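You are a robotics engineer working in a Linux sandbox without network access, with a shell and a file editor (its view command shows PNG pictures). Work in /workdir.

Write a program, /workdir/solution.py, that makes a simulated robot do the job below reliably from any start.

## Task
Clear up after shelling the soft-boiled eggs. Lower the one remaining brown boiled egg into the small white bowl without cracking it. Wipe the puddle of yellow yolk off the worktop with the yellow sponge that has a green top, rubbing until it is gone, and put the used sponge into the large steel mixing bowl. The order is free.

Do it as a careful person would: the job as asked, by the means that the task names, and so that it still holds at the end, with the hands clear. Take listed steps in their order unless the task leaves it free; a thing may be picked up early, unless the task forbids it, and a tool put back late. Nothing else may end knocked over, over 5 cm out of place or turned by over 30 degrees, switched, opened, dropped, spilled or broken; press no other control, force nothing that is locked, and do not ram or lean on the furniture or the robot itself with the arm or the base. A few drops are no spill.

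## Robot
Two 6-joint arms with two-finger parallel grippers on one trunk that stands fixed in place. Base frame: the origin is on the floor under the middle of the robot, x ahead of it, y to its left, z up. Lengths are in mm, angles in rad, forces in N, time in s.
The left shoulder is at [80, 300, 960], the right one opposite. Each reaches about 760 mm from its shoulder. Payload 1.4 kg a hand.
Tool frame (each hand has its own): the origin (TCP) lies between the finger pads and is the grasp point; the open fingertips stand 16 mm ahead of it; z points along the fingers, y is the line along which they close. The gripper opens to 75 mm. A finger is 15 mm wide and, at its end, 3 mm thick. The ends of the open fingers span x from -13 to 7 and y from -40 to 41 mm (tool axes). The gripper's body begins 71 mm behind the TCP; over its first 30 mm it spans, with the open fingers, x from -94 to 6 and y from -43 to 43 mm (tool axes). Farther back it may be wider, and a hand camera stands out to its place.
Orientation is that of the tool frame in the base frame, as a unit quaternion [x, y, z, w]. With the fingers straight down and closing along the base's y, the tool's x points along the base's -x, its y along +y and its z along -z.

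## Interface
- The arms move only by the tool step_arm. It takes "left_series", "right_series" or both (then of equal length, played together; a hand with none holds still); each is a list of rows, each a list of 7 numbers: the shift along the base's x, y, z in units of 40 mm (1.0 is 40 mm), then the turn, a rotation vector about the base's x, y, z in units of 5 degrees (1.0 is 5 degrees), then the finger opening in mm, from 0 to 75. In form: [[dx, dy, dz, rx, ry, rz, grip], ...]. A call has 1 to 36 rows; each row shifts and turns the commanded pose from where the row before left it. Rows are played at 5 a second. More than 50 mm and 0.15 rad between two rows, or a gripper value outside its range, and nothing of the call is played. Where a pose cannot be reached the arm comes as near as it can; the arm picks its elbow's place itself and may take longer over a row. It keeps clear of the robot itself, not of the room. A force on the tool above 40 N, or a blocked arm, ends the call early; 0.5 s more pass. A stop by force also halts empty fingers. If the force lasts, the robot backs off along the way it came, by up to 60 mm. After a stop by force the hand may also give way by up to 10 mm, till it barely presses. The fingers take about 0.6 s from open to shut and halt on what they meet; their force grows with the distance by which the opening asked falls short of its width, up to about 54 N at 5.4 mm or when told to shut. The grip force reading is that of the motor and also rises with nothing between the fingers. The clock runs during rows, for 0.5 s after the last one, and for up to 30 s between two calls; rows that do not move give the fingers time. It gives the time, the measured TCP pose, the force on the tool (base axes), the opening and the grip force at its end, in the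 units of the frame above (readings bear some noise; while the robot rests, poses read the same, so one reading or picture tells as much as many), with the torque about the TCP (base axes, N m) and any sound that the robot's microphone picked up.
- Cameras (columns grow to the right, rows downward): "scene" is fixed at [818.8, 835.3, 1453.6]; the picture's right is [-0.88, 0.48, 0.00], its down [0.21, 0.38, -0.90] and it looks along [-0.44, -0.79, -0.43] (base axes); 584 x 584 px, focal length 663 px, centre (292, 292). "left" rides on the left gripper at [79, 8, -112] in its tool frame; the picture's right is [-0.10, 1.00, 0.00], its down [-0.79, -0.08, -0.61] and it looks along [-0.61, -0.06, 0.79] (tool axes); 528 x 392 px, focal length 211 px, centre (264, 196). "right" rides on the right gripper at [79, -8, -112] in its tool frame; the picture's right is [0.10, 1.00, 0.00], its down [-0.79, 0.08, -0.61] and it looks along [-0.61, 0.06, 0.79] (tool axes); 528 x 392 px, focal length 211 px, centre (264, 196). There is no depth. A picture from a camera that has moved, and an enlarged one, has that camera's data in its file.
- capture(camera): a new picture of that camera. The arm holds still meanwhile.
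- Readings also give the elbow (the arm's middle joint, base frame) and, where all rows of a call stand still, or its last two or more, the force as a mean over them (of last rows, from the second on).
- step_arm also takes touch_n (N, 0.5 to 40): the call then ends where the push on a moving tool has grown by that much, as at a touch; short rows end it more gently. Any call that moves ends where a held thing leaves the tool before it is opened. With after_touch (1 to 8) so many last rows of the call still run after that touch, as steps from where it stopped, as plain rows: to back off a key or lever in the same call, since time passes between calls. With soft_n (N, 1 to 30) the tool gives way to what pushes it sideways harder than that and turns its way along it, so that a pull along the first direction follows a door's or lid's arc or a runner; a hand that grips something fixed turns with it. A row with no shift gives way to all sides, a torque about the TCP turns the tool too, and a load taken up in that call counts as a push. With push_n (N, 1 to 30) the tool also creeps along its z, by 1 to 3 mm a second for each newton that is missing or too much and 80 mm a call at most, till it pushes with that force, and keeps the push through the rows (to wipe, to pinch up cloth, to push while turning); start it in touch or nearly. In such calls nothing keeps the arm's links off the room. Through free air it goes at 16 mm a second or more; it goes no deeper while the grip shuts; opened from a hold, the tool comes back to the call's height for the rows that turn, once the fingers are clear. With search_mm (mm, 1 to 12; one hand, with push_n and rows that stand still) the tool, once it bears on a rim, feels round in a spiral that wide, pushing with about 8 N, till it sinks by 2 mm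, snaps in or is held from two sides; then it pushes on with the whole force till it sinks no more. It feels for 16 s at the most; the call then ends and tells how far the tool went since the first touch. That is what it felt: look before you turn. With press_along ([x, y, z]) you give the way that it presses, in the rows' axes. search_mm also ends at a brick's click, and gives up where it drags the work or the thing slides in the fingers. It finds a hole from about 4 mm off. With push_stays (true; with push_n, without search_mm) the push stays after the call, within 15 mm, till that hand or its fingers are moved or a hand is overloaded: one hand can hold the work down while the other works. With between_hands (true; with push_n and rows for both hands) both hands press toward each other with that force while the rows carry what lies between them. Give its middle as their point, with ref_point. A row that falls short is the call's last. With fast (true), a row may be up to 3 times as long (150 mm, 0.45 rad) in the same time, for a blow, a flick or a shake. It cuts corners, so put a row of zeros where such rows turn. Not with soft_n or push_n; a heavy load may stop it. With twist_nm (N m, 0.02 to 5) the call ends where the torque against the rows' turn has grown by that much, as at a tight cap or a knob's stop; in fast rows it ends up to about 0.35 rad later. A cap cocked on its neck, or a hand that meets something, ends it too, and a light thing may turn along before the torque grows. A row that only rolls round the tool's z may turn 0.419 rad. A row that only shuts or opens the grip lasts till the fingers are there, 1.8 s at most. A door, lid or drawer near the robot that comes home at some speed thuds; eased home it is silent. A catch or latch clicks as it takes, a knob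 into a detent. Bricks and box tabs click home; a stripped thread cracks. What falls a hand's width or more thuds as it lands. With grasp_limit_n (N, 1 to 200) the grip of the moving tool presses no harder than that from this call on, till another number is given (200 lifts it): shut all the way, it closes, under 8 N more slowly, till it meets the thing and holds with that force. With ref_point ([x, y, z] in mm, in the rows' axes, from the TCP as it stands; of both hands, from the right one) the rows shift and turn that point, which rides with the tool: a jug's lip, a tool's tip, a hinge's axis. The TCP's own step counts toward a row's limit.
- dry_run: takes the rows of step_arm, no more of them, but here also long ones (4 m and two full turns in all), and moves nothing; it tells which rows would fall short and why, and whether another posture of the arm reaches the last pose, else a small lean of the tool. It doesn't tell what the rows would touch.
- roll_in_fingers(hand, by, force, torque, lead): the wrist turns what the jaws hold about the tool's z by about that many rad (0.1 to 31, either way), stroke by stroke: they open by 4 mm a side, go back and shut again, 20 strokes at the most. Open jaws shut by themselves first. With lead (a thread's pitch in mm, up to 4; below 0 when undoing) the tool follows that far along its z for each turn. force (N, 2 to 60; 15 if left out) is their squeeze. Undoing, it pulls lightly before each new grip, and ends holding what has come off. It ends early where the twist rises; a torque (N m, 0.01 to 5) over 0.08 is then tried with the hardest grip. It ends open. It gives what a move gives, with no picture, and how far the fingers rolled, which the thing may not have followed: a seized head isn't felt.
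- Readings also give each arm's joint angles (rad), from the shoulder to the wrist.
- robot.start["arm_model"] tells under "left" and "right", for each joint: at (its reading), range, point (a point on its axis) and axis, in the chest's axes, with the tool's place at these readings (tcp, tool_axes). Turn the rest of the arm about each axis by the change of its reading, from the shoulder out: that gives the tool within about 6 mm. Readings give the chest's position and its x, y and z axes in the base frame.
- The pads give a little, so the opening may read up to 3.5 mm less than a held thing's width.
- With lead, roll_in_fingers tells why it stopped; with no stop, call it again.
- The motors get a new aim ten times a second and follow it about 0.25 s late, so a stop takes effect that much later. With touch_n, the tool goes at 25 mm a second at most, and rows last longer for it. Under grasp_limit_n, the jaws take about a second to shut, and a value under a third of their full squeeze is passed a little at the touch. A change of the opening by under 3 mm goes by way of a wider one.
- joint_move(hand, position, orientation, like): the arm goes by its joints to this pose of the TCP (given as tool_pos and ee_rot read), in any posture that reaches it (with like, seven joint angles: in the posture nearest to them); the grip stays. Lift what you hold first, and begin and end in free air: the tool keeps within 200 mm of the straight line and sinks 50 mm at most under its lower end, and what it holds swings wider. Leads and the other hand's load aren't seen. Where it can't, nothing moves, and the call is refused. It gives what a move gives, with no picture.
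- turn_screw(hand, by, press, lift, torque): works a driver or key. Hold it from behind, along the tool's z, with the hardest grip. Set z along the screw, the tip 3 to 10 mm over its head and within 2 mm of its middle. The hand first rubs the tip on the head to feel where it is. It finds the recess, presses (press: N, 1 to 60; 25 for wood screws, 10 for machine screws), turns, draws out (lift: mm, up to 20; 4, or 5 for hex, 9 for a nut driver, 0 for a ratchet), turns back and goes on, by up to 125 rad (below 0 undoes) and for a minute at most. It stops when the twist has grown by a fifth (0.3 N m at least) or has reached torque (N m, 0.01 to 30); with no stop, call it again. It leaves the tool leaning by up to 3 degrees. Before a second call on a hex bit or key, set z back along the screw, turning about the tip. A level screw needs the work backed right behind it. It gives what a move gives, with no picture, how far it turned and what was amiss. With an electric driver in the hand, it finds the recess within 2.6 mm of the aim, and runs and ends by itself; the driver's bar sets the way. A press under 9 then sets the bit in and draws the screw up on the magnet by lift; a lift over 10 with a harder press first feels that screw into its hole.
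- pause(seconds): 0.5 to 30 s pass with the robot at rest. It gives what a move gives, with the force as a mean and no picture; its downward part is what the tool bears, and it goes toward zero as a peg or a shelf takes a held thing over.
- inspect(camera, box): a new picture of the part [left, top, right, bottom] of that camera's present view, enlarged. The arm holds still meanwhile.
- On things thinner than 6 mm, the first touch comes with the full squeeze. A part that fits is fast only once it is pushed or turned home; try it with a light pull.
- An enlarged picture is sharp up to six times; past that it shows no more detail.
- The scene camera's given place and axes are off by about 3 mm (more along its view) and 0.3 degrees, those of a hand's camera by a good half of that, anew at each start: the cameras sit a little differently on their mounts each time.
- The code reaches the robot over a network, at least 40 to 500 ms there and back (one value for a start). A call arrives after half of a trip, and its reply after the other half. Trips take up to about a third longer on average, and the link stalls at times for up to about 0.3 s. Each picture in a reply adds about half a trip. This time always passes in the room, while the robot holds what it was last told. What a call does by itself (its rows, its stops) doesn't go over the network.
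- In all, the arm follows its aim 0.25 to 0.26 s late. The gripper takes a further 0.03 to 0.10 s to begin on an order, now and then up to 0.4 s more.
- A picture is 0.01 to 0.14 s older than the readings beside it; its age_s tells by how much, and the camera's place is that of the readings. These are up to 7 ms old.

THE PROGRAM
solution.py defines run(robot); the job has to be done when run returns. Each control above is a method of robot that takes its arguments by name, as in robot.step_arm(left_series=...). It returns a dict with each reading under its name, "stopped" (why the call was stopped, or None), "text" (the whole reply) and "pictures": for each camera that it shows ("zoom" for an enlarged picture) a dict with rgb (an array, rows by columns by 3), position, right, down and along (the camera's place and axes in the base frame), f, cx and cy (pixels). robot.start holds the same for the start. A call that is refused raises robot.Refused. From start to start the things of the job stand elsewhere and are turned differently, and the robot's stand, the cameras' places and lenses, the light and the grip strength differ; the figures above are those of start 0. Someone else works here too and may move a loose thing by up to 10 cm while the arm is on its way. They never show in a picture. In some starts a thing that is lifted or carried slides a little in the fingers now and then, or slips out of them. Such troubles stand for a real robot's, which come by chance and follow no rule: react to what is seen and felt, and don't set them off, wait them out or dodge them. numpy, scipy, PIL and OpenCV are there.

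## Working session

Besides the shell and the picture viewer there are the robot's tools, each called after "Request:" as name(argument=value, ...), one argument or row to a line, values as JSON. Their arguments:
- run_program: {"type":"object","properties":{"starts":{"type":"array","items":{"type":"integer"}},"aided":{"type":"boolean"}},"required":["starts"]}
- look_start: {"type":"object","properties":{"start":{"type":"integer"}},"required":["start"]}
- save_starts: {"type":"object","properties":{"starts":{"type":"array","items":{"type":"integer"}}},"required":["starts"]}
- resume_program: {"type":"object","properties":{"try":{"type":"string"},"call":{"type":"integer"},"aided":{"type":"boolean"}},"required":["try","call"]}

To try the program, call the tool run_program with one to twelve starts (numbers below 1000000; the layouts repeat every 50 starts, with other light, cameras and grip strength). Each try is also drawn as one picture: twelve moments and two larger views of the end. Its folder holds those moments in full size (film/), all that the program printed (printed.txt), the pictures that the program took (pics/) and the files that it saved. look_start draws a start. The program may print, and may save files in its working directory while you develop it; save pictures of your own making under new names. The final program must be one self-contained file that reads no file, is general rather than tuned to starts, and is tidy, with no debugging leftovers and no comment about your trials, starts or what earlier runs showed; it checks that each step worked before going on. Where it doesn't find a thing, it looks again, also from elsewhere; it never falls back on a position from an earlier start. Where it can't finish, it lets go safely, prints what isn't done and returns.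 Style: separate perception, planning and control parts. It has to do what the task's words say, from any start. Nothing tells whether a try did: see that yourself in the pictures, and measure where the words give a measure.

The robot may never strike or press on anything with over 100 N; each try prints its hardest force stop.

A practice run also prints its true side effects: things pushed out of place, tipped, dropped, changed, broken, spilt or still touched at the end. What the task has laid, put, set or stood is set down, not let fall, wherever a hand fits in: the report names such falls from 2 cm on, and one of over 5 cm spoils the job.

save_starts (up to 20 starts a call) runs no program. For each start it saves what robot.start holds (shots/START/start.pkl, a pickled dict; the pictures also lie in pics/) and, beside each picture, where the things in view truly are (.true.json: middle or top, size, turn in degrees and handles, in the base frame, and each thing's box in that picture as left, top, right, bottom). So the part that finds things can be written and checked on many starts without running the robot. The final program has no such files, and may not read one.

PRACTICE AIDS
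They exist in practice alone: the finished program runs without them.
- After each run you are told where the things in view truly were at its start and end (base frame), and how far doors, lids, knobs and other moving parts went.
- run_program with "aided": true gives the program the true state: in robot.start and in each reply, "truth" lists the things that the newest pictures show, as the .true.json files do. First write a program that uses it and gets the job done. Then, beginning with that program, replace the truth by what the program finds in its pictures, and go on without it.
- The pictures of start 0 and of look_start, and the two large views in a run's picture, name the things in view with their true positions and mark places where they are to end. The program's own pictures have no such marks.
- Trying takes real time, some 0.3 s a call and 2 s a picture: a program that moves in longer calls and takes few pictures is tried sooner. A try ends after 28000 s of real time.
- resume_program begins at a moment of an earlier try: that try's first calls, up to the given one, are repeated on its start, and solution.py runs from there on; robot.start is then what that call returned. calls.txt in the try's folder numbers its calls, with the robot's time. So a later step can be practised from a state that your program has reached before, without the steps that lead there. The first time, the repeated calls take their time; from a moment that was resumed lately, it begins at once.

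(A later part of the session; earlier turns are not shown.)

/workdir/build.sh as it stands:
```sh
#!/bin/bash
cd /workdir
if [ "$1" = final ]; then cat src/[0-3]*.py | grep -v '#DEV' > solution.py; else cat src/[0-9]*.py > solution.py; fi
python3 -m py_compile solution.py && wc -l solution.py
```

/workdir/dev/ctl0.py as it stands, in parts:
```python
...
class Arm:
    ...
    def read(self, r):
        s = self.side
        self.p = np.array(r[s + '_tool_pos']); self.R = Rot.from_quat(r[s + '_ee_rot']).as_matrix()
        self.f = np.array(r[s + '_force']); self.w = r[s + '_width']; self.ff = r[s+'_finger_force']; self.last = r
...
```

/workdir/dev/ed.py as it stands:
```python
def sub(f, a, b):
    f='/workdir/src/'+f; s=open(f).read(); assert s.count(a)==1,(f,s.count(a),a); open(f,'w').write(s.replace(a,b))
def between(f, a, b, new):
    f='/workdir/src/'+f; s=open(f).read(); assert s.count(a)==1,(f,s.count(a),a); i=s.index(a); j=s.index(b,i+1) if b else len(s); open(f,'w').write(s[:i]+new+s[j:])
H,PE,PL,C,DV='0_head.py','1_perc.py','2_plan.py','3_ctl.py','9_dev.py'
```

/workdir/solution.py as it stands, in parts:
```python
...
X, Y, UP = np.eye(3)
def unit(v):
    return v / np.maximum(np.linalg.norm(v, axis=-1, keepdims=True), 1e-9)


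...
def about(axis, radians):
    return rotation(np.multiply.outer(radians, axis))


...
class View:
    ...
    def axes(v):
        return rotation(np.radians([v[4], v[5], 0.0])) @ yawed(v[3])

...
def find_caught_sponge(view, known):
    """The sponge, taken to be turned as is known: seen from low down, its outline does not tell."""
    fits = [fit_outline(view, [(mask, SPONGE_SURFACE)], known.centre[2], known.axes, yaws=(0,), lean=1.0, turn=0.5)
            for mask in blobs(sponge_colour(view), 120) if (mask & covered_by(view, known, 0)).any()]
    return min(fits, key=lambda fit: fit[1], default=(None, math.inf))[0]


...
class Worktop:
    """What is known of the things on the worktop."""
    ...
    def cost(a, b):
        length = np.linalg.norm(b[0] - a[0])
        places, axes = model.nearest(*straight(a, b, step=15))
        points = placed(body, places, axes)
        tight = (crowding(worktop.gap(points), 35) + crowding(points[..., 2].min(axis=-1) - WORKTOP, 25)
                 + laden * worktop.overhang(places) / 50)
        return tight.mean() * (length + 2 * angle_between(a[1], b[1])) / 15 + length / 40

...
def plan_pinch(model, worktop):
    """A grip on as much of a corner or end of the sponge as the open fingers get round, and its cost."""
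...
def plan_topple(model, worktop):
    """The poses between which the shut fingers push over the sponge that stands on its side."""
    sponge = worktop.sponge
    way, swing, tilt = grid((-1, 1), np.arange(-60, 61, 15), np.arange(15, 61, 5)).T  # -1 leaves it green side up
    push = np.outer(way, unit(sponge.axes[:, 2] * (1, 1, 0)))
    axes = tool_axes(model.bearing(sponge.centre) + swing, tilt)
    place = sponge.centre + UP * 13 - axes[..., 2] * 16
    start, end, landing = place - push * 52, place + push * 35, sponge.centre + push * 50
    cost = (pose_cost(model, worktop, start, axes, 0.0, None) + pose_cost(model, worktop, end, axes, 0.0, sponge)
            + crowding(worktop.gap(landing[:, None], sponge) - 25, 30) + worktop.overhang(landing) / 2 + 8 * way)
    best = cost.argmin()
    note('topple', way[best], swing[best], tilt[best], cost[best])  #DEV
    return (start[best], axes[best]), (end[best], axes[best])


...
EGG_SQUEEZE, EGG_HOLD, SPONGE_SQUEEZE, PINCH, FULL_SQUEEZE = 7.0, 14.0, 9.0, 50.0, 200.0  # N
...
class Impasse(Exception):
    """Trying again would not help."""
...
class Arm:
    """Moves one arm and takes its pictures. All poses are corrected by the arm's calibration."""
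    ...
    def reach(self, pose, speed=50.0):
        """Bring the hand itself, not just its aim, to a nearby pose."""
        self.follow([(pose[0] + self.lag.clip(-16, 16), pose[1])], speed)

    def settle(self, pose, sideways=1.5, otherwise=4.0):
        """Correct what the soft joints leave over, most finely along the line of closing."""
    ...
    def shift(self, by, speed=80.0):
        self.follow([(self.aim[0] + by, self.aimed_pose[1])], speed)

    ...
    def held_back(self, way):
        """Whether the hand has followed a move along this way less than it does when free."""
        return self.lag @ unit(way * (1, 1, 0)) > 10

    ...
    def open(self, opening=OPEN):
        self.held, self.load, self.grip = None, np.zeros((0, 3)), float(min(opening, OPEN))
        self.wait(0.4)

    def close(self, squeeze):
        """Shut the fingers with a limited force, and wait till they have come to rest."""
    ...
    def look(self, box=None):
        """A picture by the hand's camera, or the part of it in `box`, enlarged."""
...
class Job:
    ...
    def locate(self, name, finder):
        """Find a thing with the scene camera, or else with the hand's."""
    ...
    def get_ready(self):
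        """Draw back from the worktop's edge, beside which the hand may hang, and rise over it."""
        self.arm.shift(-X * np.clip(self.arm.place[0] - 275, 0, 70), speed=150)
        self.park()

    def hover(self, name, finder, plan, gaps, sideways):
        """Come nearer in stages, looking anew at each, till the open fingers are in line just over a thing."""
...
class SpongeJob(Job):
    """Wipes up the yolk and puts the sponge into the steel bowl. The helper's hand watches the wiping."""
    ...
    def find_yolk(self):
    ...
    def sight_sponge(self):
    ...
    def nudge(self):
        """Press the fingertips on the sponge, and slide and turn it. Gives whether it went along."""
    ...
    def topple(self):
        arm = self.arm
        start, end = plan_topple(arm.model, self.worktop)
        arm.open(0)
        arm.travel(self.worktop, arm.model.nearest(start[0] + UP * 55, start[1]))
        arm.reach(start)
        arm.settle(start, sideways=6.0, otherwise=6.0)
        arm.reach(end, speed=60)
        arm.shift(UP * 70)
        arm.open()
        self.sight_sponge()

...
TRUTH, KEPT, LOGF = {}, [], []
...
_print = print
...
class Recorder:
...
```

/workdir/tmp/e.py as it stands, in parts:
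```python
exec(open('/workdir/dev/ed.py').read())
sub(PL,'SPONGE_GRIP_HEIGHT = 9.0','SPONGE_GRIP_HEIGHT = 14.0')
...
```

```bash
cd /workdir && grep -n -E "!!|pull|<pinch" runs/029_start74/log.txt | cut -c1-150 | head -14; python3 - <<'E'
exec(open('dev/ed.py').read())
sub(PL,'''    return (start[best], axes[best]), (end[best], axes[best])
''','''    return (start[best], axes[best]), (end[best], axes[best]), cost[best]
''')
sub(PL,'''push over the sponge that stands on its side."""''','''push over the sponge that stands on its side, and their cost."""''')
sub(C,'''        start, end = plan_topple(arm.model, self.worktop)
''','''        start, end, cost = plan_topple(arm.model, self.worktop)
        if cost > 60:
            raise Impasse("the sponge stands on its side where the hand cannot push it over")
''')
E
./build.sh; cat > dev/pinch_exp.py <<'E'
def run(robot):
    import zlib
    k = zlib.crc32(np.ascontiguousarray(robot.start['pictures']['scene']['rgb']).tobytes()) >> 3
    deeper, rise, squeeze = (6, 14)[k & 1], (12, 30)[k >> 1 & 1], (50., 200.)[k >> 2 & 1]
    robot = Recorder(robot); worktop = Worktop()
    job = SpongeJob(robot, Arm(robot, "right"), worktop, helper=None); arm = job.arm
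    job.get_ready(); worktop.sponge = job.locate("sponge", find_sponge); job.find_yolk(); job.sight_sponge(); job.nudge()
    known = worktop.sponge
    grip = job.hover("sponge", lambda view, _: find_caught_sponge(view, known), lambda: plan_pinch(arm.model, worktop)[0], gaps=(75, 45), sideways=2.0)
    grip = (grip[0] + unit(grip[1][:, 2] * (1, 1, 0)) * deeper, grip[1])
    arm.reach(grip, speed=45); arm.settle(grip, sideways=3.0)
    arm.close(PINCH); arm.squeeze = squeeze; w0 = arm.width
    way = about(Y, np.radians(rise)) @ -X; arm.most_lag = 135; out = []
    try:
        arm.shift(way * 70 + UP * 8, speed=50)
        while arm.held_back(way):
            out.append((int(np.linalg.norm(arm.lag)), arm.width)); arm.shift(way * 12, speed=30)
    except Setback as s: out.append(str(s)[30:60])
    arm.look()
    _print('EXP', deeper, rise, squeeze, 'w0', w0, out[:1], out[-2:], arm.width, TRUTH['sponge']['centre'])
E
cat dev/pinch_exp.py >> solution.py
```

```text
44:!! Setback: the bowl stood too near the egg
168:176 r reach<pinch 8 [648.8 -54.3 923.5] h4 t51 lag [ 3  0 -5] F9 w75.0 0.0 | [685 -63 919] y-44 937.0 tool [-19 -11  30] 
171:183 r wait<close<pull_free 2 [652.  -52.8 928.3] h5 t51 lag [ 1 -2 -3] F2 w8.2 52.3 | [689 -59 920] y-42 942.0 tool [-16 -10  33] 
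172:184 r wait<close<pull_free 2 [652.  -52.7 928.4] h5 t51 lag [ 1 -2 -3] F1 w8.2 51.5 | [689 -59 920] y-42 942.0 tool [-16 -10  33] 
173:187 r shift<pull 10 [608.3 -68.2 955.4] h3 t53 lag [-24  13  10] F17 w8.2 52.0 | [656 -73 938] y-19 963.0 tool [-14  -7  48] 
174:188 r shift<pull 2 [602.4 -69.5 959. ] h2 t54 lag [-29  15  12] F22 w8.2 51.2 | [652 -74 940] y-18 967.0 tool [-14  -6  51] 
175:190 r shift<pull 2 [596.5 -70.2 962.9] h2 t54 lag [-33  15  14] F23 w8.2 51.5 | [648 -74 943] y-17 971.0 tool [-14  -5  53] 
176:191 r shift<pull 2 [590.7 -71.7 966.4] h1 t55 lag [-38  17  17] F26 w8.0 50.8 | [643 -75 946] y-16 974.0 tool [-13  -5  54] 
177:193 r shift<pull 2 [583.2 -72.5 970.1] h1 t55 lag [-41  18  19] F27 w8.0 51.4 | [637 -76 948] y-15 978.0 tool [-13  -5  57] 
178:194 r shift<pull 2 [ 535.1  -52.9 1001.7] h5 t52 lag [-3 -2 -7] F2 w7.9 50.5 | [573 -58 990] y-39 1011.0 tool [-13  -8  37] 
179:197 r travel<pull_free 10 [574.4 -78.9 994.6] h50 t51 lag [ 1  0 -3] F8 w8.0 51.4 | [608 -55 982] y4 1004.0 tool [-15 -10  39] 
180:200 r reach<pull_free 8 [576.8 -78.2 940.3] h50 t51 lag [ 1  0 -7] F3 w8.0 51.1 | [610 -55 928] y4 950.0 tool [-15 -10  38] 
181:202 r wait<open<pull_free 2 [576.7 -78.6 939.6] h50 t51 lag [ 1  1 -6] F2 w74.6 0.1 | [613 -53 916] y1 932.0 tool [ -9 -11  48] 
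182:204 r pull_free<make_grippable 7 [575.  -79.1 977.3] h50 t50 lag [ 1  1 11] F3 w74.6 0.0 | [613 -53 916] y1 932.0 tool [ 18 -13  73] 
1763 solution.py
```

Request:
run_program(
  starts=[24,74,124,174,224,274,324,374],
  aided=true,
)

```text
start 24: the program ran to its end; ended at 65 s after 38 calls; force stops 0; side effects: sponge was laid on the spill, not wiped over it; picture: runs/030_start24/film.png
truly, at the start (base frame, mm): boiled egg middle [560.0, 187.0, 920.0], turned -70.0 degrees; cereal bowl middle [551.0, 319.0, 934.0], turned 96.0 degrees; sponge middle [684.0, -62.0, 921.0]; steel mixing bowl middle [556.0, -344.0, 950.0], turned 23.0 degrees
truly, at the end (base frame, mm): boiled egg middle [560.0, 187.0, 920.0], turned -70.0 degrees; cereal bowl middle [551.0, 319.0, 934.0], turned 96.0 degrees; sponge middle [684.0, -65.0, 925.0]; steel mixing bowl middle [556.0, -344.0, 950.0], turned 23.0 degrees; front right burner knob middle [769.0, -51.0, 916.0], turned to 0.0 degrees (shut 0.0, open 150.0); back right burner knob middle [769.0, -117.0, 916.0], turned to 0.0 degrees (shut 0.0, open 150.0); middle burner knob middle [769.0, 15.0, 916.0], turned to 0.0 degrees (shut 0.0, open 150.0); front left burner knob middle [769.0, 81.0, 916.0], turned to 0.0 degrees (shut 0.0, open 150.0); top wide unit pan drawer middle [786.0, -85.0, 775.0], slid to 0.0 (shut 0.0, open 660.0); back left burner knob middle [769.0, 147.0, 916.0], turned to 0.0 degrees (shut 0.0, open 150.0); medium burner cap middle [900.0, -191.0, 935.0], turned -90.0 degrees; medium burner crown middle [900.0, -190.0, 926.0], turned -90.0 degrees; small burner cap middle [898.0, 218.0, 935.0], turned -90.0 degrees; small burner crown middle [898.0, 219.0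, 926.0], turned -90.0 degrees; small saucepan middle [939.0, 6.0, 996.0], turned -175.0 degrees; wok burner cap middle [1004.0, 14.0, 932.0], turned -90.0 degrees
truly, parts that move: back right burner knob turns from 0 (shut) to 150 (open) degrees: 0 at the start, 0 to 0 on the way, 0 at the end; front right burner knob turns from 0 (shut) to 150 (open) degrees: 0 at the start, 0 to 0 on the way, 0 at the end; middle burner knob turns from 0 (shut) to 150 (open) degrees: 0 at the start, 0 to 0 on the way, 0 at the end; front left burner knob turns from 0 (shut) to 150 (open) degrees: 0 at the start, 0 to 0 on the way, 0 at the end; back left burner knob turns from 0 (shut) to 150 (open) degrees: 0 at the start, 0 to 0 on the way, 0 at the end; top wide unit pan drawer slides from 0 (shut) to 660 (open) mm: 0 at the start, 0 to 0 on the way, 0 at the end
EXP 14 12 50.0 w0 3.9 [(18, 3.2)] [(31, 2.5), ' the held thing left the tool;'] 0.0 [684.0, -65.0, 924.0]

start 74: the program ran to its end; ended at 79 s after 41 calls; force stops 0; side effects: sponge is still touched; sponge was laid on the spill, not wiped over it; picture: runs/030_start74/film.png
truly, at the start (base frame, mm): boiled egg middle [560.0, 187.0, 920.0], turned -70.0 degrees; cereal bowl middle [551.0, 319.0, 934.0], turned 96.0 degrees; sponge middle [684.0, -62.0, 921.0]; steel mixing bowl middle [556.0, -344.0, 950.0], turned 23.0 degrees
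truly, at the end (base frame, mm): boiled egg middle [560.0, 187.0, 920.0], turned -70.0 degrees; cereal bowl middle [551.0, 319.0, 934.0], turned 96.0 degrees; sponge middle [560.0, -59.0, 993.0]; steel mixing bowl middle [556.0, -344.0, 950.0], turned 23.0 degrees; front right burner knob middle [769.0, -51.0, 916.0], turned to 0.0 degrees (shut 0.0, open 150.0); middle burner knob middle [769.0, 15.0, 916.0], turned to 0.0 degrees (shut 0.0, open 150.0); back right burner knob middle [769.0, -117.0, 916.0], turned to 0.0 degrees (shut 0.0, open 150.0); front left burner knob middle [769.0, 81.0, 916.0], turned to 0.0 degrees (shut 0.0, open 150.0); back left burner knob middle [769.0, 147.0, 916.0], turned to 0.0 degrees (shut 0.0, open 150.0); top wide unit pan drawer middle [786.0, -85.0, 775.0], slid to 0.0 (shut 0.0, open 660.0); medium burner cap middle [900.0, -191.0, 935.0], turned -90.0 degrees; medium burner crown middle [900.0, -190.0, 926.0], turned -90.0 degrees
truly, parts that move: back right burner knob turns from 0 (shut) to 150 (open) degrees: 0 at the start, 0 to 0 on the way, 0 at the end; front right burner knob turns from 0 (shut) to 150 (open) degrees: 0 at the start, 0 to 0 on the way, 0 at the end; middle burner knob turns from 0 (shut) to 150 (open) degrees: 0 at the start, 0 to 0 on the way, 0 at the end; front left burner knob turns from 0 (shut) to 150 (open) degrees: 0 at the start, 0 to 0 on the way, 0 at the end; back left burner knob turns from 0 (shut) to 150 (open) degrees: 0 at the start, 0 to 0 on the way, 0 at the end; top wide unit pan drawer slides from 0 (shut) to 660 (open) mm: 0 at the start, 0 to 0 on the way, 0 at the end
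EXP 6 30 200.0 w0 3.4 [(24, 3.2)] [(50, 3.2), (54, 3.2)] 3.0 [560.0, -59.0, 993.0]

start 124: the program ran to its end; ended at 69 s after 43 calls; force stops 0; side effects: sponge was laid on the spill, not wiped over it; picture: runs/030_start124/film.png
truly, at the start (base frame, mm): boiled egg middle [560.0, 187.0, 920.0], turned -70.0 degrees; cereal bowl middle [551.0, 319.0, 934.0], turned 96.0 degrees; sponge middle [684.0, -62.0, 921.0]; steel mixing bowl middle [556.0, -344.0, 950.0], turned 23.0 degrees
truly, at the end (base frame, mm): boiled egg middle [560.0, 187.0, 920.0], turned -70.0 degrees; cereal bowl middle [551.0, 319.0, 934.0], turned 96.0 degrees; sponge middle [684.0, -63.0, 925.0]; steel mixing bowl middle [556.0, -344.0, 950.0], turned 23.0 degrees; front right burner knob middle [769.0, -51.0, 916.0], turned to 0.0 degrees (shut 0.0, open 150.0); back right burner knob middle [769.0, -117.0, 916.0], turned to 0.0 degrees (shut 0.0, open 150.0); middle burner knob middle [769.0, 15.0, 916.0], turned to 0.0 degrees (shut 0.0, open 150.0); front left burner knob middle [769.0, 81.0, 916.0], turned to 0.0 degrees (shut 0.0, open 150.0); top wide unit pan drawer middle [786.0, -85.0, 775.0], slid to 0.0 (shut 0.0, open 660.0); back left burner knob middle [769.0, 147.0, 916.0], turned to 0.0 degrees (shut 0.0, open 150.0); medium burner cap middle [900.0, -191.0, 935.0], turned -90.0 degrees; medium burner crown middle [900.0, -190.0, 926.0], turned -90.0 degrees; small saucepan middle [939.0, 6.0, 996.0], turned -175.0 degrees; small burner cap middle [898.0, 218.0, 935.0], turned -90.0 degrees; small burner crown middle [898.0, 219.0, 926.0], turned -90.0 degrees; wok burner cap middle [1004.0, 14.0, 932.0], turned -90.0 degrees
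truly, parts that move: front right burner knob turns from 0 (shut) to 150 (open) degrees: 0 at the start, 0 to 0 on the way, 0 at the end; middle burner knob turns from 0 (shut) to 150 (open) degrees: 0 at the start, 0 to 0 on the way, 0 at the end; back right burner knob turns from 0 (shut) to 150 (open) degrees: 0 at the start, 0 to 0 on the way, 0 at the end; front left burner knob turns from 0 (shut) to 150 (open) degrees: 0 at the start, 0 to 0 on the way, 0 at the end; back left burner knob turns from 0 (shut) to 150 (open) degrees: 0 at the start, 0 to 0 on the way, 0 at the end; top wide unit pan drawer slides from 0 (shut) to 660 (open) mm: 0 at the start, 0 to 0 on the way, 0 at the end; middle wide unit pan drawer slides from 0 (shut) to 660 (open) mm: 0 at the start, 0 to 0 on the way, 0 at the end
EXP 6 30 50.0 w0 3.5 [': the held thing left the tool'] [': the held thing left the tool'] 0.0 [684.0, -63.0, 925.0]

start 174: the program ran to its end; ended at 78 s after 44 calls; force stops 0; side effects: sponge is still touched; picture: runs/030_start174/film.png
truly, at the start (base frame, mm): boiled egg middle [560.0, 187.0, 920.0], turned -70.0 degrees; cereal bowl middle [551.0, 319.0, 934.0], turned 96.0 degrees; sponge middle [684.0, -62.0, 921.0]; steel mixing bowl middle [556.0, -344.0, 950.0], turned 23.0 degrees
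truly, at the end (base frame, mm): boiled egg middle [560.0, 187.0, 920.0], turned -70.0 degrees; cereal bowl middle [551.0, 319.0, 934.0], turned 96.0 degrees; sponge middle [556.0, -56.0, 942.0]; steel mixing bowl middle [556.0, -344.0, 950.0], turned 23.0 degrees; front right burner knob middle [769.0, -51.0, 916.0], turned to 0.0 degrees (shut 0.0, open 150.0); middle burner knob middle [769.0, 15.0, 916.0], turned to 0.0 degrees (shut 0.0, open 150.0); back right burner knob middle [769.0, -117.0, 916.0], turned to 0.0 degrees (shut 0.0, open 150.0); front left burner knob middle [769.0, 81.0, 916.0], turned to 0.0 degrees (shut 0.0, open 150.0); back left burner knob middle [769.0, 147.0, 916.0], turned to 0.0 degrees (shut 0.0, open 150.0); top wide unit pan drawer middle [786.0, -85.0, 775.0], slid to 0.0 (shut 0.0, open 660.0); medium burner cap middle [900.0, -191.0, 935.0], turned -90.0 degrees; medium burner crown middle [900.0, -190.0, 926.0], turned -90.0 degrees
truly, parts that move: front right burner knob turns from 0 (shut) to 150 (open) degrees: 0 at the start, 0 to 0 on the way, 0 at the end; middle burner knob turns from 0 (shut) to 150 (open) degrees: 0 at the start, 0 to 0 on the way, 0 at the end; back right burner knob turns from 0 (shut) to 150 (open) degrees: 0 at the start, 0 to 0 on the way, 0 at the end; front left burner knob turns from 0 (shut) to 150 (open) degrees: 0 at the start, 0 to 0 on the way, 0 at the end; back left burner knob turns from 0 (shut) to 150 (open) degrees: 0 at the start, 0 to 0 on the way, 0 at the end; top wide unit pan drawer slides from 0 (shut) to 660 (open) mm: 0 at the start, 0 to 0 on the way, 0 at the end
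EXP 6 12 200.0 w0 3.9 [(17, 3.5)] [(42, 2.5), (47, 2.5)] 2.3 [556.0, -56.0, 942.0]

start 224: the program ran to its end; ended at 81 s after 38 calls; force stops 0; side effects: sponge was laid on the spill, not wiped over it; picture: runs/030_start224/film.png
truly, at the start (base frame, mm): boiled egg middle [560.0, 187.0, 920.0], turned -70.0 degrees; cereal bowl middle [551.0, 319.0, 934.0], turned 96.0 degrees; sponge middle [684.0, -62.0, 921.0]; steel mixing bowl middle [556.0, -344.0, 950.0], turned 23.0 degrees
truly, at the end (base frame, mm): boiled egg middle [560.0, 187.0, 920.0], turned -70.0 degrees; cereal bowl middle [551.0, 319.0, 934.0], turned 96.0 degrees; sponge middle [677.0, -92.0, 918.0]; steel mixing bowl middle [556.0, -344.0, 950.0], turned 23.0 degrees; front right burner knob middle [769.0, -51.0, 916.0], turned to 0.0 degrees (shut 0.0, open 150.0); back right burner knob middle [769.0, -117.0, 916.0], turned to 0.0 degrees (shut 0.0, open 150.0); middle burner knob middle [769.0, 15.0, 916.0], turned to 0.0 degrees (shut 0.0, open 150.0); front left burner knob middle [769.0, 81.0, 916.0], turned to 0.0 degrees (shut 0.0, open 150.0); back left burner knob middle [769.0, 147.0, 916.0], turned to 0.0 degrees (shut 0.0, open 150.0); top wide unit pan drawer middle [786.0, -85.0, 775.0], slid to 0.0 (shut 0.0, open 660.0); medium burner cap middle [900.0, -191.0, 935.0], turned -90.0 degrees; medium burner crown middle [900.0, -190.0, 926.0], turned -90.0 degrees; small burner cap middle [898.0, 218.0, 935.0], turned -90.0 degrees; small burner crown middle [898.0, 219.0, 926.0], turned -90.0 degrees; small saucepan middle [939.0, 6.0, 996.0], turned -175.0 degrees
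truly, parts that move: front right burner knob turns from 0 (shut) to 150 (open) degrees: 0 at the start, 0 to 0 on the way, 0 at the end; middle burner knob turns from 0 (shut) to 150 (open) degrees: 0 at the start, 0 to 0 on the way, 0 at the end; back right burner knob turns from 0 (shut) to 150 (open) degrees: 0 at the start, 0 to 0 on the way, 0 at the end; front left burner knob turns from 0 (shut) to 150 (open) degrees: 0 at the start, 0 to 0 on the way, 0 at the end; back left burner knob turns from 0 (shut) to 150 (open) degrees: 0 at the start, 0 to 0 on the way, 0 at the end; top wide unit pan drawer slides from 0 (shut) to 660 (open) mm: 0 at the start, 0 to 0 on the way, 0 at the end; middle wide unit pan drawer slides from 0 (shut) to 660 (open) mm: 0 at the start, 0 to 0 on the way, 0 at the end
EXP 14 30 50.0 w0 2.2 [(24, 2.0)] [(49, 1.7), ' the held thing left the tool;'] 0.0 [677.0, -92.0, 918.0]

start 274: the program ran to its end; ended at 64 s after 40 calls; force stops 0; side effects: sponge was laid on the spill, not wiped over it; picture: runs/030_start274/film.png
truly, at the start (base frame, mm): boiled egg middle [560.0, 187.0, 920.0], turned -70.0 degrees; cereal bowl middle [551.0, 319.0, 934.0], turned 96.0 degrees; sponge middle [684.0, -62.0, 921.0]; steel mixing bowl middle [556.0, -344.0, 950.0], turned 23.0 degrees
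truly, at the end (base frame, mm): boiled egg middle [560.0, 187.0, 920.0], turned -70.0 degrees; cereal bowl middle [551.0, 319.0, 934.0], turned 96.0 degrees; sponge middle [693.0, -51.0, 930.0]; steel mixing bowl middle [556.0, -344.0, 950.0], turned 23.0 degrees; front right burner knob middle [769.0, -51.0, 916.0], turned to 0.0 degrees (shut 0.0, open 150.0); back right burner knob middle [769.0, -117.0, 916.0], turned to 0.0 degrees (shut 0.0, open 150.0); middle burner knob middle [769.0, 15.0, 916.0], turned to 0.0 degrees (shut 0.0, open 150.0); front left burner knob middle [769.0, 81.0, 916.0], turned to 0.0 degrees (shut 0.0, open 150.0); top wide unit pan drawer middle [786.0, -85.0, 775.0], slid to 0.0 (shut 0.0, open 660.0); back left burner knob middle [769.0, 147.0, 916.0], turned to 0.0 degrees (shut 0.0, open 150.0); medium burner cap middle [900.0, -191.0, 935.0], turned -90.0 degrees; medium burner crown middle [900.0, -190.0, 926.0], turned -90.0 degrees; small burner cap middle [898.0, 218.0, 935.0], turned -90.0 degrees; small burner crown middle [898.0, 219.0, 926.0], turned -90.0 degrees; small saucepan middle [939.0, 6.0, 996.0], turned -175.0 degrees; centre pan support middle [1007.0, 15.0, 927.0], turned -90.0 degrees
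truly, parts that move: back right burner knob turns from 0 (shut) to 150 (open) degrees: 0 at the start, 0 to 0 on the way, 0 at the end; front right burner knob turns from 0 (shut) to 150 (open) degrees: 0 at the start, 0 to 0 on the way, 0 at the end; middle burner knob turns from 0 (shut) to 150 (open) degrees: 0 at the start, 0 to 0 on the way, 0 at the end; front left burner knob turns from 0 (shut) to 150 (open) degrees: 0 at the start, 0 to 0 on the way, 0 at the end; back left burner knob turns from 0 (shut) to 150 (open) degrees: 0 at the start, 0 to 0 on the way, 0 at the end; top wide unit pan drawer slides from 0 (shut) to 660 (open) mm: 0 at the start, 0 to 0 on the way, 0 at the end
EXP 6 12 200.0 w0 3.6 [(28, 3.7)] [(18, 0.3), ' the held thing left the tool;'] 0.3 [693.0, -51.0, 929.0]

start 324: the program ran to its end; ended at 67 s after 44 calls; force stops 0; side effects: sponge was laid on the spill, not wiped over it; picture: runs/030_start324/film.png
truly, at the start (base frame, mm): boiled egg middle [560.0, 187.0, 920.0], turned -70.0 degrees; cereal bowl middle [551.0, 319.0, 934.0], turned 96.0 degrees; sponge middle [684.0, -62.0, 921.0]; steel mixing bowl middle [556.0, -344.0, 950.0], turned 23.0 degrees
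truly, at the end (base frame, mm): boiled egg middle [560.0, 187.0, 920.0], turned -70.0 degrees; cereal bowl middle [551.0, 319.0, 934.0], turned 96.0 degrees; sponge middle [689.0, -60.0, 929.0]; steel mixing bowl middle [556.0, -344.0, 950.0], turned 23.0 degrees; front right burner knob middle [769.0, -51.0, 916.0], turned to 0.0 degrees (shut 0.0, open 150.0); back right burner knob middle [769.0, -117.0, 916.0], turned to 0.0 degrees (shut 0.0, open 150.0); middle burner knob middle [769.0, 15.0, 916.0], turned to 0.0 degrees (shut 0.0, open 150.0); front left burner knob middle [769.0, 81.0, 916.0], turned to 0.0 degrees (shut 0.0, open 150.0); back left burner knob middle [769.0, 147.0, 916.0], turned to 0.0 degrees (shut 0.0, open 150.0); top wide unit pan drawer middle [786.0, -85.0, 775.0], slid to 0.0 (shut 0.0, open 660.0); medium burner cap middle [900.0, -191.0, 935.0], turned -90.0 degrees; medium burner crown middle [900.0, -190.0, 926.0], turned -90.0 degrees
truly, parts that move: back right burner knob turns from 0 (shut) to 150 (open) degrees: 0 at the start, 0 to 0 on the way, 0 at the end; front right burner knob turns from 0 (shut) to 150 (open) degrees: 0 at the start, 0 to 0 on the way, 0 at the end; middle burner knob turns from 0 (shut) to 150 (open) degrees: 0 at the start, 0 to 0 on the way, 0 at the end; front left burner knob turns from 0 (shut) to 150 (open) degrees: 0 at the start, 0 to 0 on the way, 0 at the end; back left burner knob turns from 0 (shut) to 150 (open) degrees: 0 at the start, 0 to 0 on the way, 0 at the end; top wide unit pan drawer slides from 0 (shut) to 660 (open) mm: 0 at the start, 0 to 0 on the way, 0 at the end
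EXP 6 12 200.0 w0 3.4 [(18, 2.9)] [(43, 2.6), ' the held thing left the tool;'] 0.0 [689.0, -60.0, 929.0]

start 374: the program ran to its end; ended at 65 s after 40 calls; force stops 0; side effects: sponge is still touched; sponge was laid on the spill, not wiped over it; picture: runs/030_start374/film.png
truly, at the start (base frame, mm): boiled egg middle [560.0, 187.0, 920.0], turned -70.0 degrees; cereal bowl middle [551.0, 319.0, 934.0], turned 96.0 degrees; sponge middle [684.0, -62.0, 921.0]; steel mixing bowl middle [556.0, -344.0, 950.0], turned 23.0 degrees
truly, at the end (base frame, mm): boiled egg middle [560.0, 187.0, 920.0], turned -70.0 degrees; cereal bowl middle [551.0, 319.0, 934.0], turned 96.0 degrees; sponge middle [567.0, -60.0, 990.0]; steel mixing bowl middle [556.0, -344.0, 950.0], turned 23.0 degrees; front right burner knob middle [769.0, -51.0, 916.0], turned to 0.0 degrees (shut 0.0, open 150.0); middle burner knob middle [769.0, 15.0, 916.0], turned to 0.0 degrees (shut 0.0, open 150.0); back right burner knob middle [769.0, -117.0, 916.0], turned to 0.0 degrees (shut 0.0, open 150.0); front left burner knob middle [769.0, 81.0, 916.0], turned to 0.0 degrees (shut 0.0, open 150.0); back left burner knob middle [769.0, 147.0, 916.0], turned to 0.0 degrees (shut 0.0, open 150.0); top wide unit pan drawer middle [786.0, -85.0, 775.0], slid to 0.0 (shut 0.0, open 660.0); medium burner cap middle [900.0, -191.0, 935.0], turned -90.0 degrees; medium burner crown middle [900.0, -190.0, 926.0], turned -90.0 degrees
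truly, parts that move: back right burner knob turns from 0 (shut) to 150 (open) degrees: 0 at the start, 0 to 0 on the way, 0 at the end; front right burner knob turns from 0 (shut) to 150 (open) degrees: 0 at the start, 0 to 0 on the way, 0 at the end; middle burner knob turns from 0 (shut) to 150 (open) degrees: 0 at the start, 0 to 0 on the way, 0 at the end; front left burner knob turns from 0 (shut) to 150 (open) degrees: 0 at the start, 0 to 0 on the way, 0 at the end; back left burner knob turns from 0 (shut) to 150 (open) degrees: 0 at the start, 0 to 0 on the way, 0 at the end; top wide unit pan drawer slides from 0 (shut) to 660 (open) mm: 0 at the start, 0 to 0 on the way, 0 at the end
EXP 6 30 200.0 w0 6.1 [(21, 2.2)] [(46, 1.8), (50, 1.8)] 1.6 [567.0, -60.0, 990.0]
```

```bash
cd /workdir && for d in runs/030_* runs/029_start{24,74,13,39} runs/027_start24 runs/022_start{24,13}; do awk -v d=$d '/ r (reach|shift)</ && !/close/{prev=$0} / r wait<close/{if(!s){s=1; sub(/.*\] h/,"h",prev); p2=prev} last=$0} / r shift<(pull|run)/{if(s){split(last,a," w"); print d, p2, "=> w" substr(a[3],1,9); s=0}}' $d/log.txt | head -3 | sed 's/  */ /g' | cut -c6-150; done
```

```text
030_start124 h1 t54 lag [ 0 -2 -5] F9 w75.0 0.0 | [687 -64 917] y-45 936.0 tool [ -5 -13 30] => w3.5 16.5 
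030_start174 h5 t55 lag [ 2 -4 -11] F14 w75.0 0.1 | [699 -54 925] y-61 945.0 tool [-3 -5 33] => w3.9 18.7 
030_start224 h1 t55 lag [ 3 -4 -12] F3 w75.0 0.2 | [691 -63 918] y-47 936.0 tool [ 1 -9 30] => w2.2 17.3 
030_start24 h5 t52 lag [ 3 -3 -9] F8 w74.5 0.1 | [693 -62 917] y-45 936.0 tool [ -5 -13 26] => w3.9 15.1 
030_start274 h5 t51 lag [ 2 -5 -11] F4 w75.0 0.0 | [690 -63 917] y-46 936.0 tool [-6 -9 31] => w3.6 17.2 
030_start324 h8 t51 lag [ 2 -5 -10] F5 w74.9 0.0 | [690 -61 919] y-49 937.0 tool [-7 -5 31] => w3.4 12.6 
030_start374 h4 t51 lag [ 3 1 -8] F10 w74.9 0.4 | [688 -63 918] y-44 936.0 tool [-11 -13 30] => w6.1 18.8 
030_start74 h5 t51 lag [ 2 1 -7] F16 w75.0 0.1 | [688 -63 919] y-45 937.0 tool [-14 -12 29] => w3.4 53.1 
029_start24 h0 t54 lag [ 4 0 -5] F11 w74.5 0.0 | [685 -62 921] y-45 939.0 tool [-12 -9 32] => w4.6 34.0 
029_start74 h5 t51 lag [ 2 0 -5] F10 w75.0 0.2 | [687 -63 923] y-43 940.0 tool [-18 -11 29] => w8.2 51.5 
029_start13 h31 t42 lag [ 3 0 -3] F6 w75.1 0.0 | [580 15 916] y41 932.0 tool [ 2 -1 15] => w6.5 36.7 
029_start39 h24 t53 lag [3 1 2] F7 w75.0 0.0 | [689 -65 926] y-21 947.0 tool [ -9 -10 31] => w1.4 53.1 
027_start24 h8 t53 lag [ -4 -3 -11] F4 w75.0 0.0 | [684 -63 916] y-46 935.0 tool [ -2 -11 31] => w3.2 10.6 
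027_start24 h8 t54 lag [ 1 -2 -6] F9 w74.8 0.1 | [691 -66 923] y-42 939.0 tool [ -6 -14 39] => w5.1 12.2 
027_start24 h5 t54 lag [ 4 -2 -5] F16 w75.0 0.1 | [697 -66 925] y-39 943.0 tool [ -9 -13 34] => w6.4 12.8 
022_start24 h8 t51 lag [ 2 0 -7] F5 w74.5 0.1 | [685 -62 920] y-46 938.0 tool [-8 -7 35] => w3.0 17.9 
022_start13 h31 t39 lag [ 1 -1 -6] F8 w74.8 0.2 | [580 13 916] y43 932.0 tool [-4 1 17] => w6.5 42.5 
```

```bash
cd /workdir && python3 - <<'E'
s=open('dev/pinch_exp.py').read()
s=s.replace("(6, 14)[k & 1], (12, 30)[k >> 1 & 1], (50., 200.)[k >> 2 & 1]","(5, 13)[k >> 1 & 1], 28, 200.")
s=s.replace('''    grip = (grip[0] + unit(grip[1][:, 2] * (1, 1, 0)) * deeper, grip[1])
    arm.reach(grip, speed=45); arm.settle(grip, sideways=3.0)
    arm.close(PINCH)''','''    ahead = unit(grip[1][:, 2] * (1, 1, 0))
    pre = (grip[0] - ahead * 16 - UP * 8, grip[1])
    arm.reach(pre, speed=45); arm.settle(pre, sideways=3.0); arm.shift(ahead * (16 + deeper), speed=25)
    arm.close(PINCH)''')
open('dev/pinch_exp.py','w').write(s)
E
./build.sh; cat dev/pinch_exp.py >> solution.py
```

```text
1763 solution.py
```

Request:
run_program(
  starts=[24,124,224,274,324],
  aided=true,
)

```text
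start 24: the program ran to its end; ended at 61 s after 37 calls; force stops 0; side effects: sponge was laid on the spill, not wiped over it; picture: runs/031_start24/film.png
truly, at the start (base frame, mm): boiled egg middle [560.0, 187.0, 920.0], turned -70.0 degrees; cereal bowl middle [551.0, 319.0, 934.0], turned 96.0 degrees; sponge middle [684.0, -62.0, 921.0]; steel mixing bowl middle [556.0, -344.0, 950.0], turned 23.0 degrees
truly, at the end (base frame, mm): boiled egg middle [560.0, 187.0, 920.0], turned -70.0 degrees; cereal bowl middle [551.0, 319.0, 934.0], turned 96.0 degrees; sponge middle [685.0, -63.0, 927.0]; steel mixing bowl middle [556.0, -344.0, 950.0], turned 23.0 degrees; front right burner knob middle [769.0, -51.0, 916.0], turned to 0.0 degrees (shut 0.0, open 150.0); back right burner knob middle [769.0, -117.0, 916.0], turned to 0.0 degrees (shut 0.0, open 150.0); middle burner knob middle [769.0, 15.0, 916.0], turned to 0.0 degrees (shut 0.0, open 150.0); front left burner knob middle [769.0, 81.0, 916.0], turned to 0.0 degrees (shut 0.0, open 150.0); top wide unit pan drawer middle [786.0, -85.0, 775.0], slid to 0.0 (shut 0.0, open 660.0); back left burner knob middle [769.0, 147.0, 916.0], turned to 0.0 degrees (shut 0.0, open 150.0); medium burner cap middle [900.0, -191.0, 935.0], turned -90.0 degrees; medium burner crown middle [900.0, -190.0, 926.0], turned -90.0 degrees; small saucepan middle [939.0, 6.0, 996.0], turned -175.0 degrees; small burner cap middle [898.0, 218.0, 935.0], turned -90.0 degrees; small burner crown middle [898.0, 219.0, 926.0], turned -90.0 degrees; wok burner cap middle [1004.0, 14.0, 932.0], turned -90.0 degrees
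truly, parts that move: back right burner knob turns from 0 (shut) to 150 (open) degrees: 0 at the start, 0 to 0 on the way, 0 at the end; front right burner knob turns from 0 (shut) to 150 (open) degrees: 0 at the start, 0 to 0 on the way, 0 at the end; middle burner knob turns from 0 (shut) to 150 (open) degrees: 0 at the start, 0 to 0 on the way, 0 at the end; front left burner knob turns from 0 (shut) to 150 (open) degrees: 0 at the start, 0 to 0 on the way, 0 at the end; back left burner knob turns from 0 (shut) to 150 (open) degrees: 0 at the start, 0 to 0 on the way, 0 at the end; top wide unit pan drawer slides from 0 (shut) to 660 (open) mm: 0 at the start, 0 to 0 on the way, 0 at the end
EXP 5 28 200.0 w0 8.5 [': the held thing left the tool'] [': the held thing left the tool'] 0.0 [685.0, -63.0, 927.0]

start 124: the program ran to its end; ended at 71 s after 43 calls; force stops 0; side effects: sponge is still touched; picture: runs/031_start124/film.png
truly, at the start (base frame, mm): boiled egg middle [560.0, 187.0, 920.0], turned -70.0 degrees; cereal bowl middle [551.0, 319.0, 934.0], turned 96.0 degrees; sponge middle [684.0, -62.0, 921.0]; steel mixing bowl middle [556.0, -344.0, 950.0], turned 23.0 degrees
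truly, at the end (base frame, mm): boiled egg middle [560.0, 187.0, 920.0], turned -70.0 degrees; cereal bowl middle [551.0, 319.0, 934.0], turned 96.0 degrees; sponge middle [561.0, -41.0, 984.0]; steel mixing bowl middle [556.0, -344.0, 950.0], turned 23.0 degrees; front right burner knob middle [769.0, -51.0, 916.0], turned to 0.0 degrees (shut 0.0, open 150.0); middle burner knob middle [769.0, 15.0, 916.0], turned to 0.0 degrees (shut 0.0, open 150.0); back right burner knob middle [769.0, -117.0, 916.0], turned to 0.0 degrees (shut 0.0, open 150.0); front left burner knob middle [769.0, 81.0, 916.0], turned to 0.0 degrees (shut 0.0, open 150.0); back left burner knob middle [769.0, 147.0, 916.0], turned to 0.0 degrees (shut 0.0, open 150.0); top wide unit pan drawer middle [786.0, -85.0, 775.0], slid to 0.0 (shut 0.0, open 660.0); medium burner cap middle [900.0, -191.0, 935.0], turned -90.0 degrees; medium burner crown middle [900.0, -190.0, 926.0], turned -90.0 degrees
truly, parts that move: front right burner knob turns from 0 (shut) to 150 (open) degrees: 0 at the start, 0 to 0 on the way, 0 at the end; middle burner knob turns from 0 (shut) to 150 (open) degrees: 0 at the start, 0 to 0 on the way, 0 at the end; back right burner knob turns from 0 (shut) to 150 (open) degrees: 0 at the start, 0 to 0 on the way, 0 at the end; front left burner knob turns from 0 (shut) to 150 (open) degrees: 0 at the start, 0 to 0 on the way, 0 at the end; back left burner knob turns from 0 (shut) to 150 (open) degrees: 0 at the start, 0 to 0 on the way, 0 at the end; top wide unit pan drawer slides from 0 (shut) to 660 (open) mm: 0 at the start, 0 to 0 on the way, 0 at the end; middle wide unit pan drawer slides from 0 (shut) to 660 (open) mm: 0 at the start, 0 to 0 on the way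, 0 at the end
EXP 13 28 200.0 w0 10.3 [(24, 10.1)] [(47, 0.9), (50, 0.9)] 0.0 [561.0, -41.0, 984.0]

start 224: the program ran to its end; ended at 84 s after 42 calls; force stops 0; side effects: sponge is still touched; sponge was laid on the spill, not wiped over it; picture: runs/031_start224/film.png
truly, at the start (base frame, mm): boiled egg middle [560.0, 187.0, 920.0], turned -70.0 degrees; cereal bowl middle [551.0, 319.0, 934.0], turned 96.0 degrees; sponge middle [684.0, -62.0, 921.0]; steel mixing bowl middle [556.0, -344.0, 950.0], turned 23.0 degrees
truly, at the end (base frame, mm): boiled egg middle [560.0, 187.0, 920.0], turned -70.0 degrees; cereal bowl middle [551.0, 319.0, 934.0], turned 96.0 degrees; sponge middle [566.0, -56.0, 995.0]; steel mixing bowl middle [556.0, -344.0, 950.0], turned 23.0 degrees; front right burner knob middle [769.0, -51.0, 916.0], turned to 0.0 degrees (shut 0.0, open 150.0); middle burner knob middle [769.0, 15.0, 916.0], turned to 0.0 degrees (shut 0.0, open 150.0); back right burner knob middle [769.0, -117.0, 916.0], turned to 0.0 degrees (shut 0.0, open 150.0); front left burner knob middle [769.0, 81.0, 916.0], turned to 0.0 degrees (shut 0.0, open 150.0); back left burner knob middle [769.0, 147.0, 916.0], turned to 0.0 degrees (shut 0.0, open 150.0); top wide unit pan drawer middle [786.0, -85.0, 775.0], slid to 0.0 (shut 0.0, open 660.0); medium burner cap middle [900.0, -191.0, 935.0], turned -90.0 degrees; medium burner crown middle [900.0, -190.0, 926.0], turned -90.0 degrees
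truly, parts that move: front right burner knob turns from 0 (shut) to 150 (open) degrees: 0 at the start, 0 to 0 on the way, 0 at the end; middle burner knob turns from 0 (shut) to 150 (open) degrees: 0 at the start, 0 to 0 on the way, 0 at the end; back right burner knob turns from 0 (shut) to 150 (open) degrees: 0 at the start, 0 to 0 on the way, 0 at the end; front left burner knob turns from 0 (shut) to 150 (open) degrees: 0 at the start, 0 to 0 on the way, 0 at the end; back left burner knob turns from 0 (shut) to 150 (open) degrees: 0 at the start, 0 to 0 on the way, 0 at the end; top wide unit pan drawer slides from 0 (shut) to 660 (open) mm: 0 at the start, 0 to 0 on the way, 0 at the end; middle wide unit pan drawer slides from 0 (shut) to 660 (open) mm: 0 at the start, 0 to 0 on the way, 0 at the end
EXP 13 28 200.0 w0 2.0 [(24, 1.7)] [(48, 1.7), (53, 1.7)] 0.0 [567.0, -56.0, 996.0]

start 274: the program ran to its end; ended at 65 s after 41 calls; force stops 0; side effects: sponge is still touched; sponge was laid on the spill, not wiped over it; picture: runs/031_start274/film.png
truly, at the start (base frame, mm): boiled egg middle [560.0, 187.0, 920.0], turned -70.0 degrees; cereal bowl middle [551.0, 319.0, 934.0], turned 96.0 degrees; sponge middle [684.0, -62.0, 921.0]; steel mixing bowl middle [556.0, -344.0, 950.0], turned 23.0 degrees
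truly, at the end (base frame, mm): boiled egg middle [560.0, 187.0, 920.0], turned -70.0 degrees; cereal bowl middle [551.0, 319.0, 934.0], turned 96.0 degrees; sponge middle [572.0, -58.0, 998.0]; steel mixing bowl middle [556.0, -344.0, 950.0], turned 23.0 degrees; front right burner knob middle [769.0, -51.0, 916.0], turned to 0.0 degrees (shut 0.0, open 150.0); middle burner knob middle [769.0, 15.0, 916.0], turned to 0.0 degrees (shut 0.0, open 150.0); back right burner knob middle [769.0, -117.0, 916.0], turned to 0.0 degrees (shut 0.0, open 150.0); front left burner knob middle [769.0, 81.0, 916.0], turned to 0.0 degrees (shut 0.0, open 150.0); back left burner knob middle [769.0, 147.0, 916.0], turned to 0.0 degrees (shut 0.0, open 150.0); top wide unit pan drawer middle [786.0, -85.0, 775.0], slid to 0.0 (shut 0.0, open 660.0); medium burner cap middle [900.0, -191.0, 935.0], turned -90.0 degrees; medium burner crown middle [900.0, -190.0, 926.0], turned -90.0 degrees
truly, parts that move: back right burner knob turns from 0 (shut) to 150 (open) degrees: 0 at the start, 0 to 0 on the way, 0 at the end; front right burner knob turns from 0 (shut) to 150 (open) degrees: 0 at the start, 0 to 0 on the way, 0 at the end; middle burner knob turns from 0 (shut) to 150 (open) degrees: 0 at the start, 0 to 0 on the way, 0 at the end; front left burner knob turns from 0 (shut) to 150 (open) degrees: 0 at the start, 0 to 0 on the way, 0 at the end; back left burner knob turns from 0 (shut) to 150 (open) degrees: 0 at the start, 0 to 0 on the way, 0 at the end; top wide unit pan drawer slides from 0 (shut) to 660 (open) mm: 0 at the start, 0 to 0 on the way, 0 at the end
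EXP 5 28 200.0 w0 8.1 [(26, 8.2)] [(46, 8.2), (50, 8.2)] 8.0 [572.0, -58.0, 998.0]

start 324: the program ran to its end; ended at 63 s after 39 calls; force stops 0; side effects: sponge is still touched; sponge was laid on the spill, not wiped over it; picture: runs/031_start324/film.png
truly, at the start (base frame, mm): boiled egg middle [560.0, 187.0, 920.0], turned -70.0 degrees; cereal bowl middle [551.0, 319.0, 934.0], turned 96.0 degrees; sponge middle [684.0, -62.0, 921.0]; steel mixing bowl middle [556.0, -344.0, 950.0], turned 23.0 degrees
truly, at the end (base frame, mm): boiled egg middle [560.0, 187.0, 920.0], turned -70.0 degrees; cereal bowl middle [551.0, 319.0, 934.0], turned 96.0 degrees; sponge middle [586.0, -56.0, 1001.0]; steel mixing bowl middle [556.0, -344.0, 950.0], turned 23.0 degrees; front right burner knob middle [769.0, -51.0, 916.0], turned to 0.0 degrees (shut 0.0, open 150.0); middle burner knob middle [769.0, 15.0, 916.0], turned to 0.0 degrees (shut 0.0, open 150.0); back right burner knob middle [769.0, -117.0, 916.0], turned to 0.0 degrees (shut 0.0, open 150.0); front left burner knob middle [769.0, 81.0, 916.0], turned to 0.0 degrees (shut 0.0, open 150.0); back left burner knob middle [769.0, 147.0, 916.0], turned to 0.0 degrees (shut 0.0, open 150.0); top wide unit pan drawer middle [786.0, -85.0, 775.0], slid to 0.0 (shut 0.0, open 660.0); medium burner cap middle [900.0, -191.0, 935.0], turned -90.0 degrees; medium burner crown middle [900.0, -190.0, 926.0], turned -90.0 degrees; small burner cap middle [898.0, 218.0, 935.0], turned -90.0 degrees; small burner crown middle [898.0, 219.0, 926.0], turned -90.0 degrees
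truly, parts that move: back right burner knob turns from 0 (shut) to 150 (open) degrees: 0 at the start, 0 to 0 on the way, 0 at the end; front right burner knob turns from 0 (shut) to 150 (open) degrees: 0 at the start, 0 to 0 on the way, 0 at the end; middle burner knob turns from 0 (shut) to 150 (open) degrees: 0 at the start, 0 to 0 on the way, 0 at the end; front left burner knob turns from 0 (shut) to 150 (open) degrees: 0 at the start, 0 to 0 on the way, 0 at the end; back left burner knob turns from 0 (shut) to 150 (open) degrees: 0 at the start, 0 to 0 on the way, 0 at the end; top wide unit pan drawer slides from 0 (shut) to 660 (open) mm: 0 at the start, 0 to 0 on the way, 0 at the end
EXP 5 28 200.0 w0 10.9 [(30, 10.7)] [(44, 10.4), (48, 9.6)] 8.8 [587.0, -56.0, 1001.0]
```

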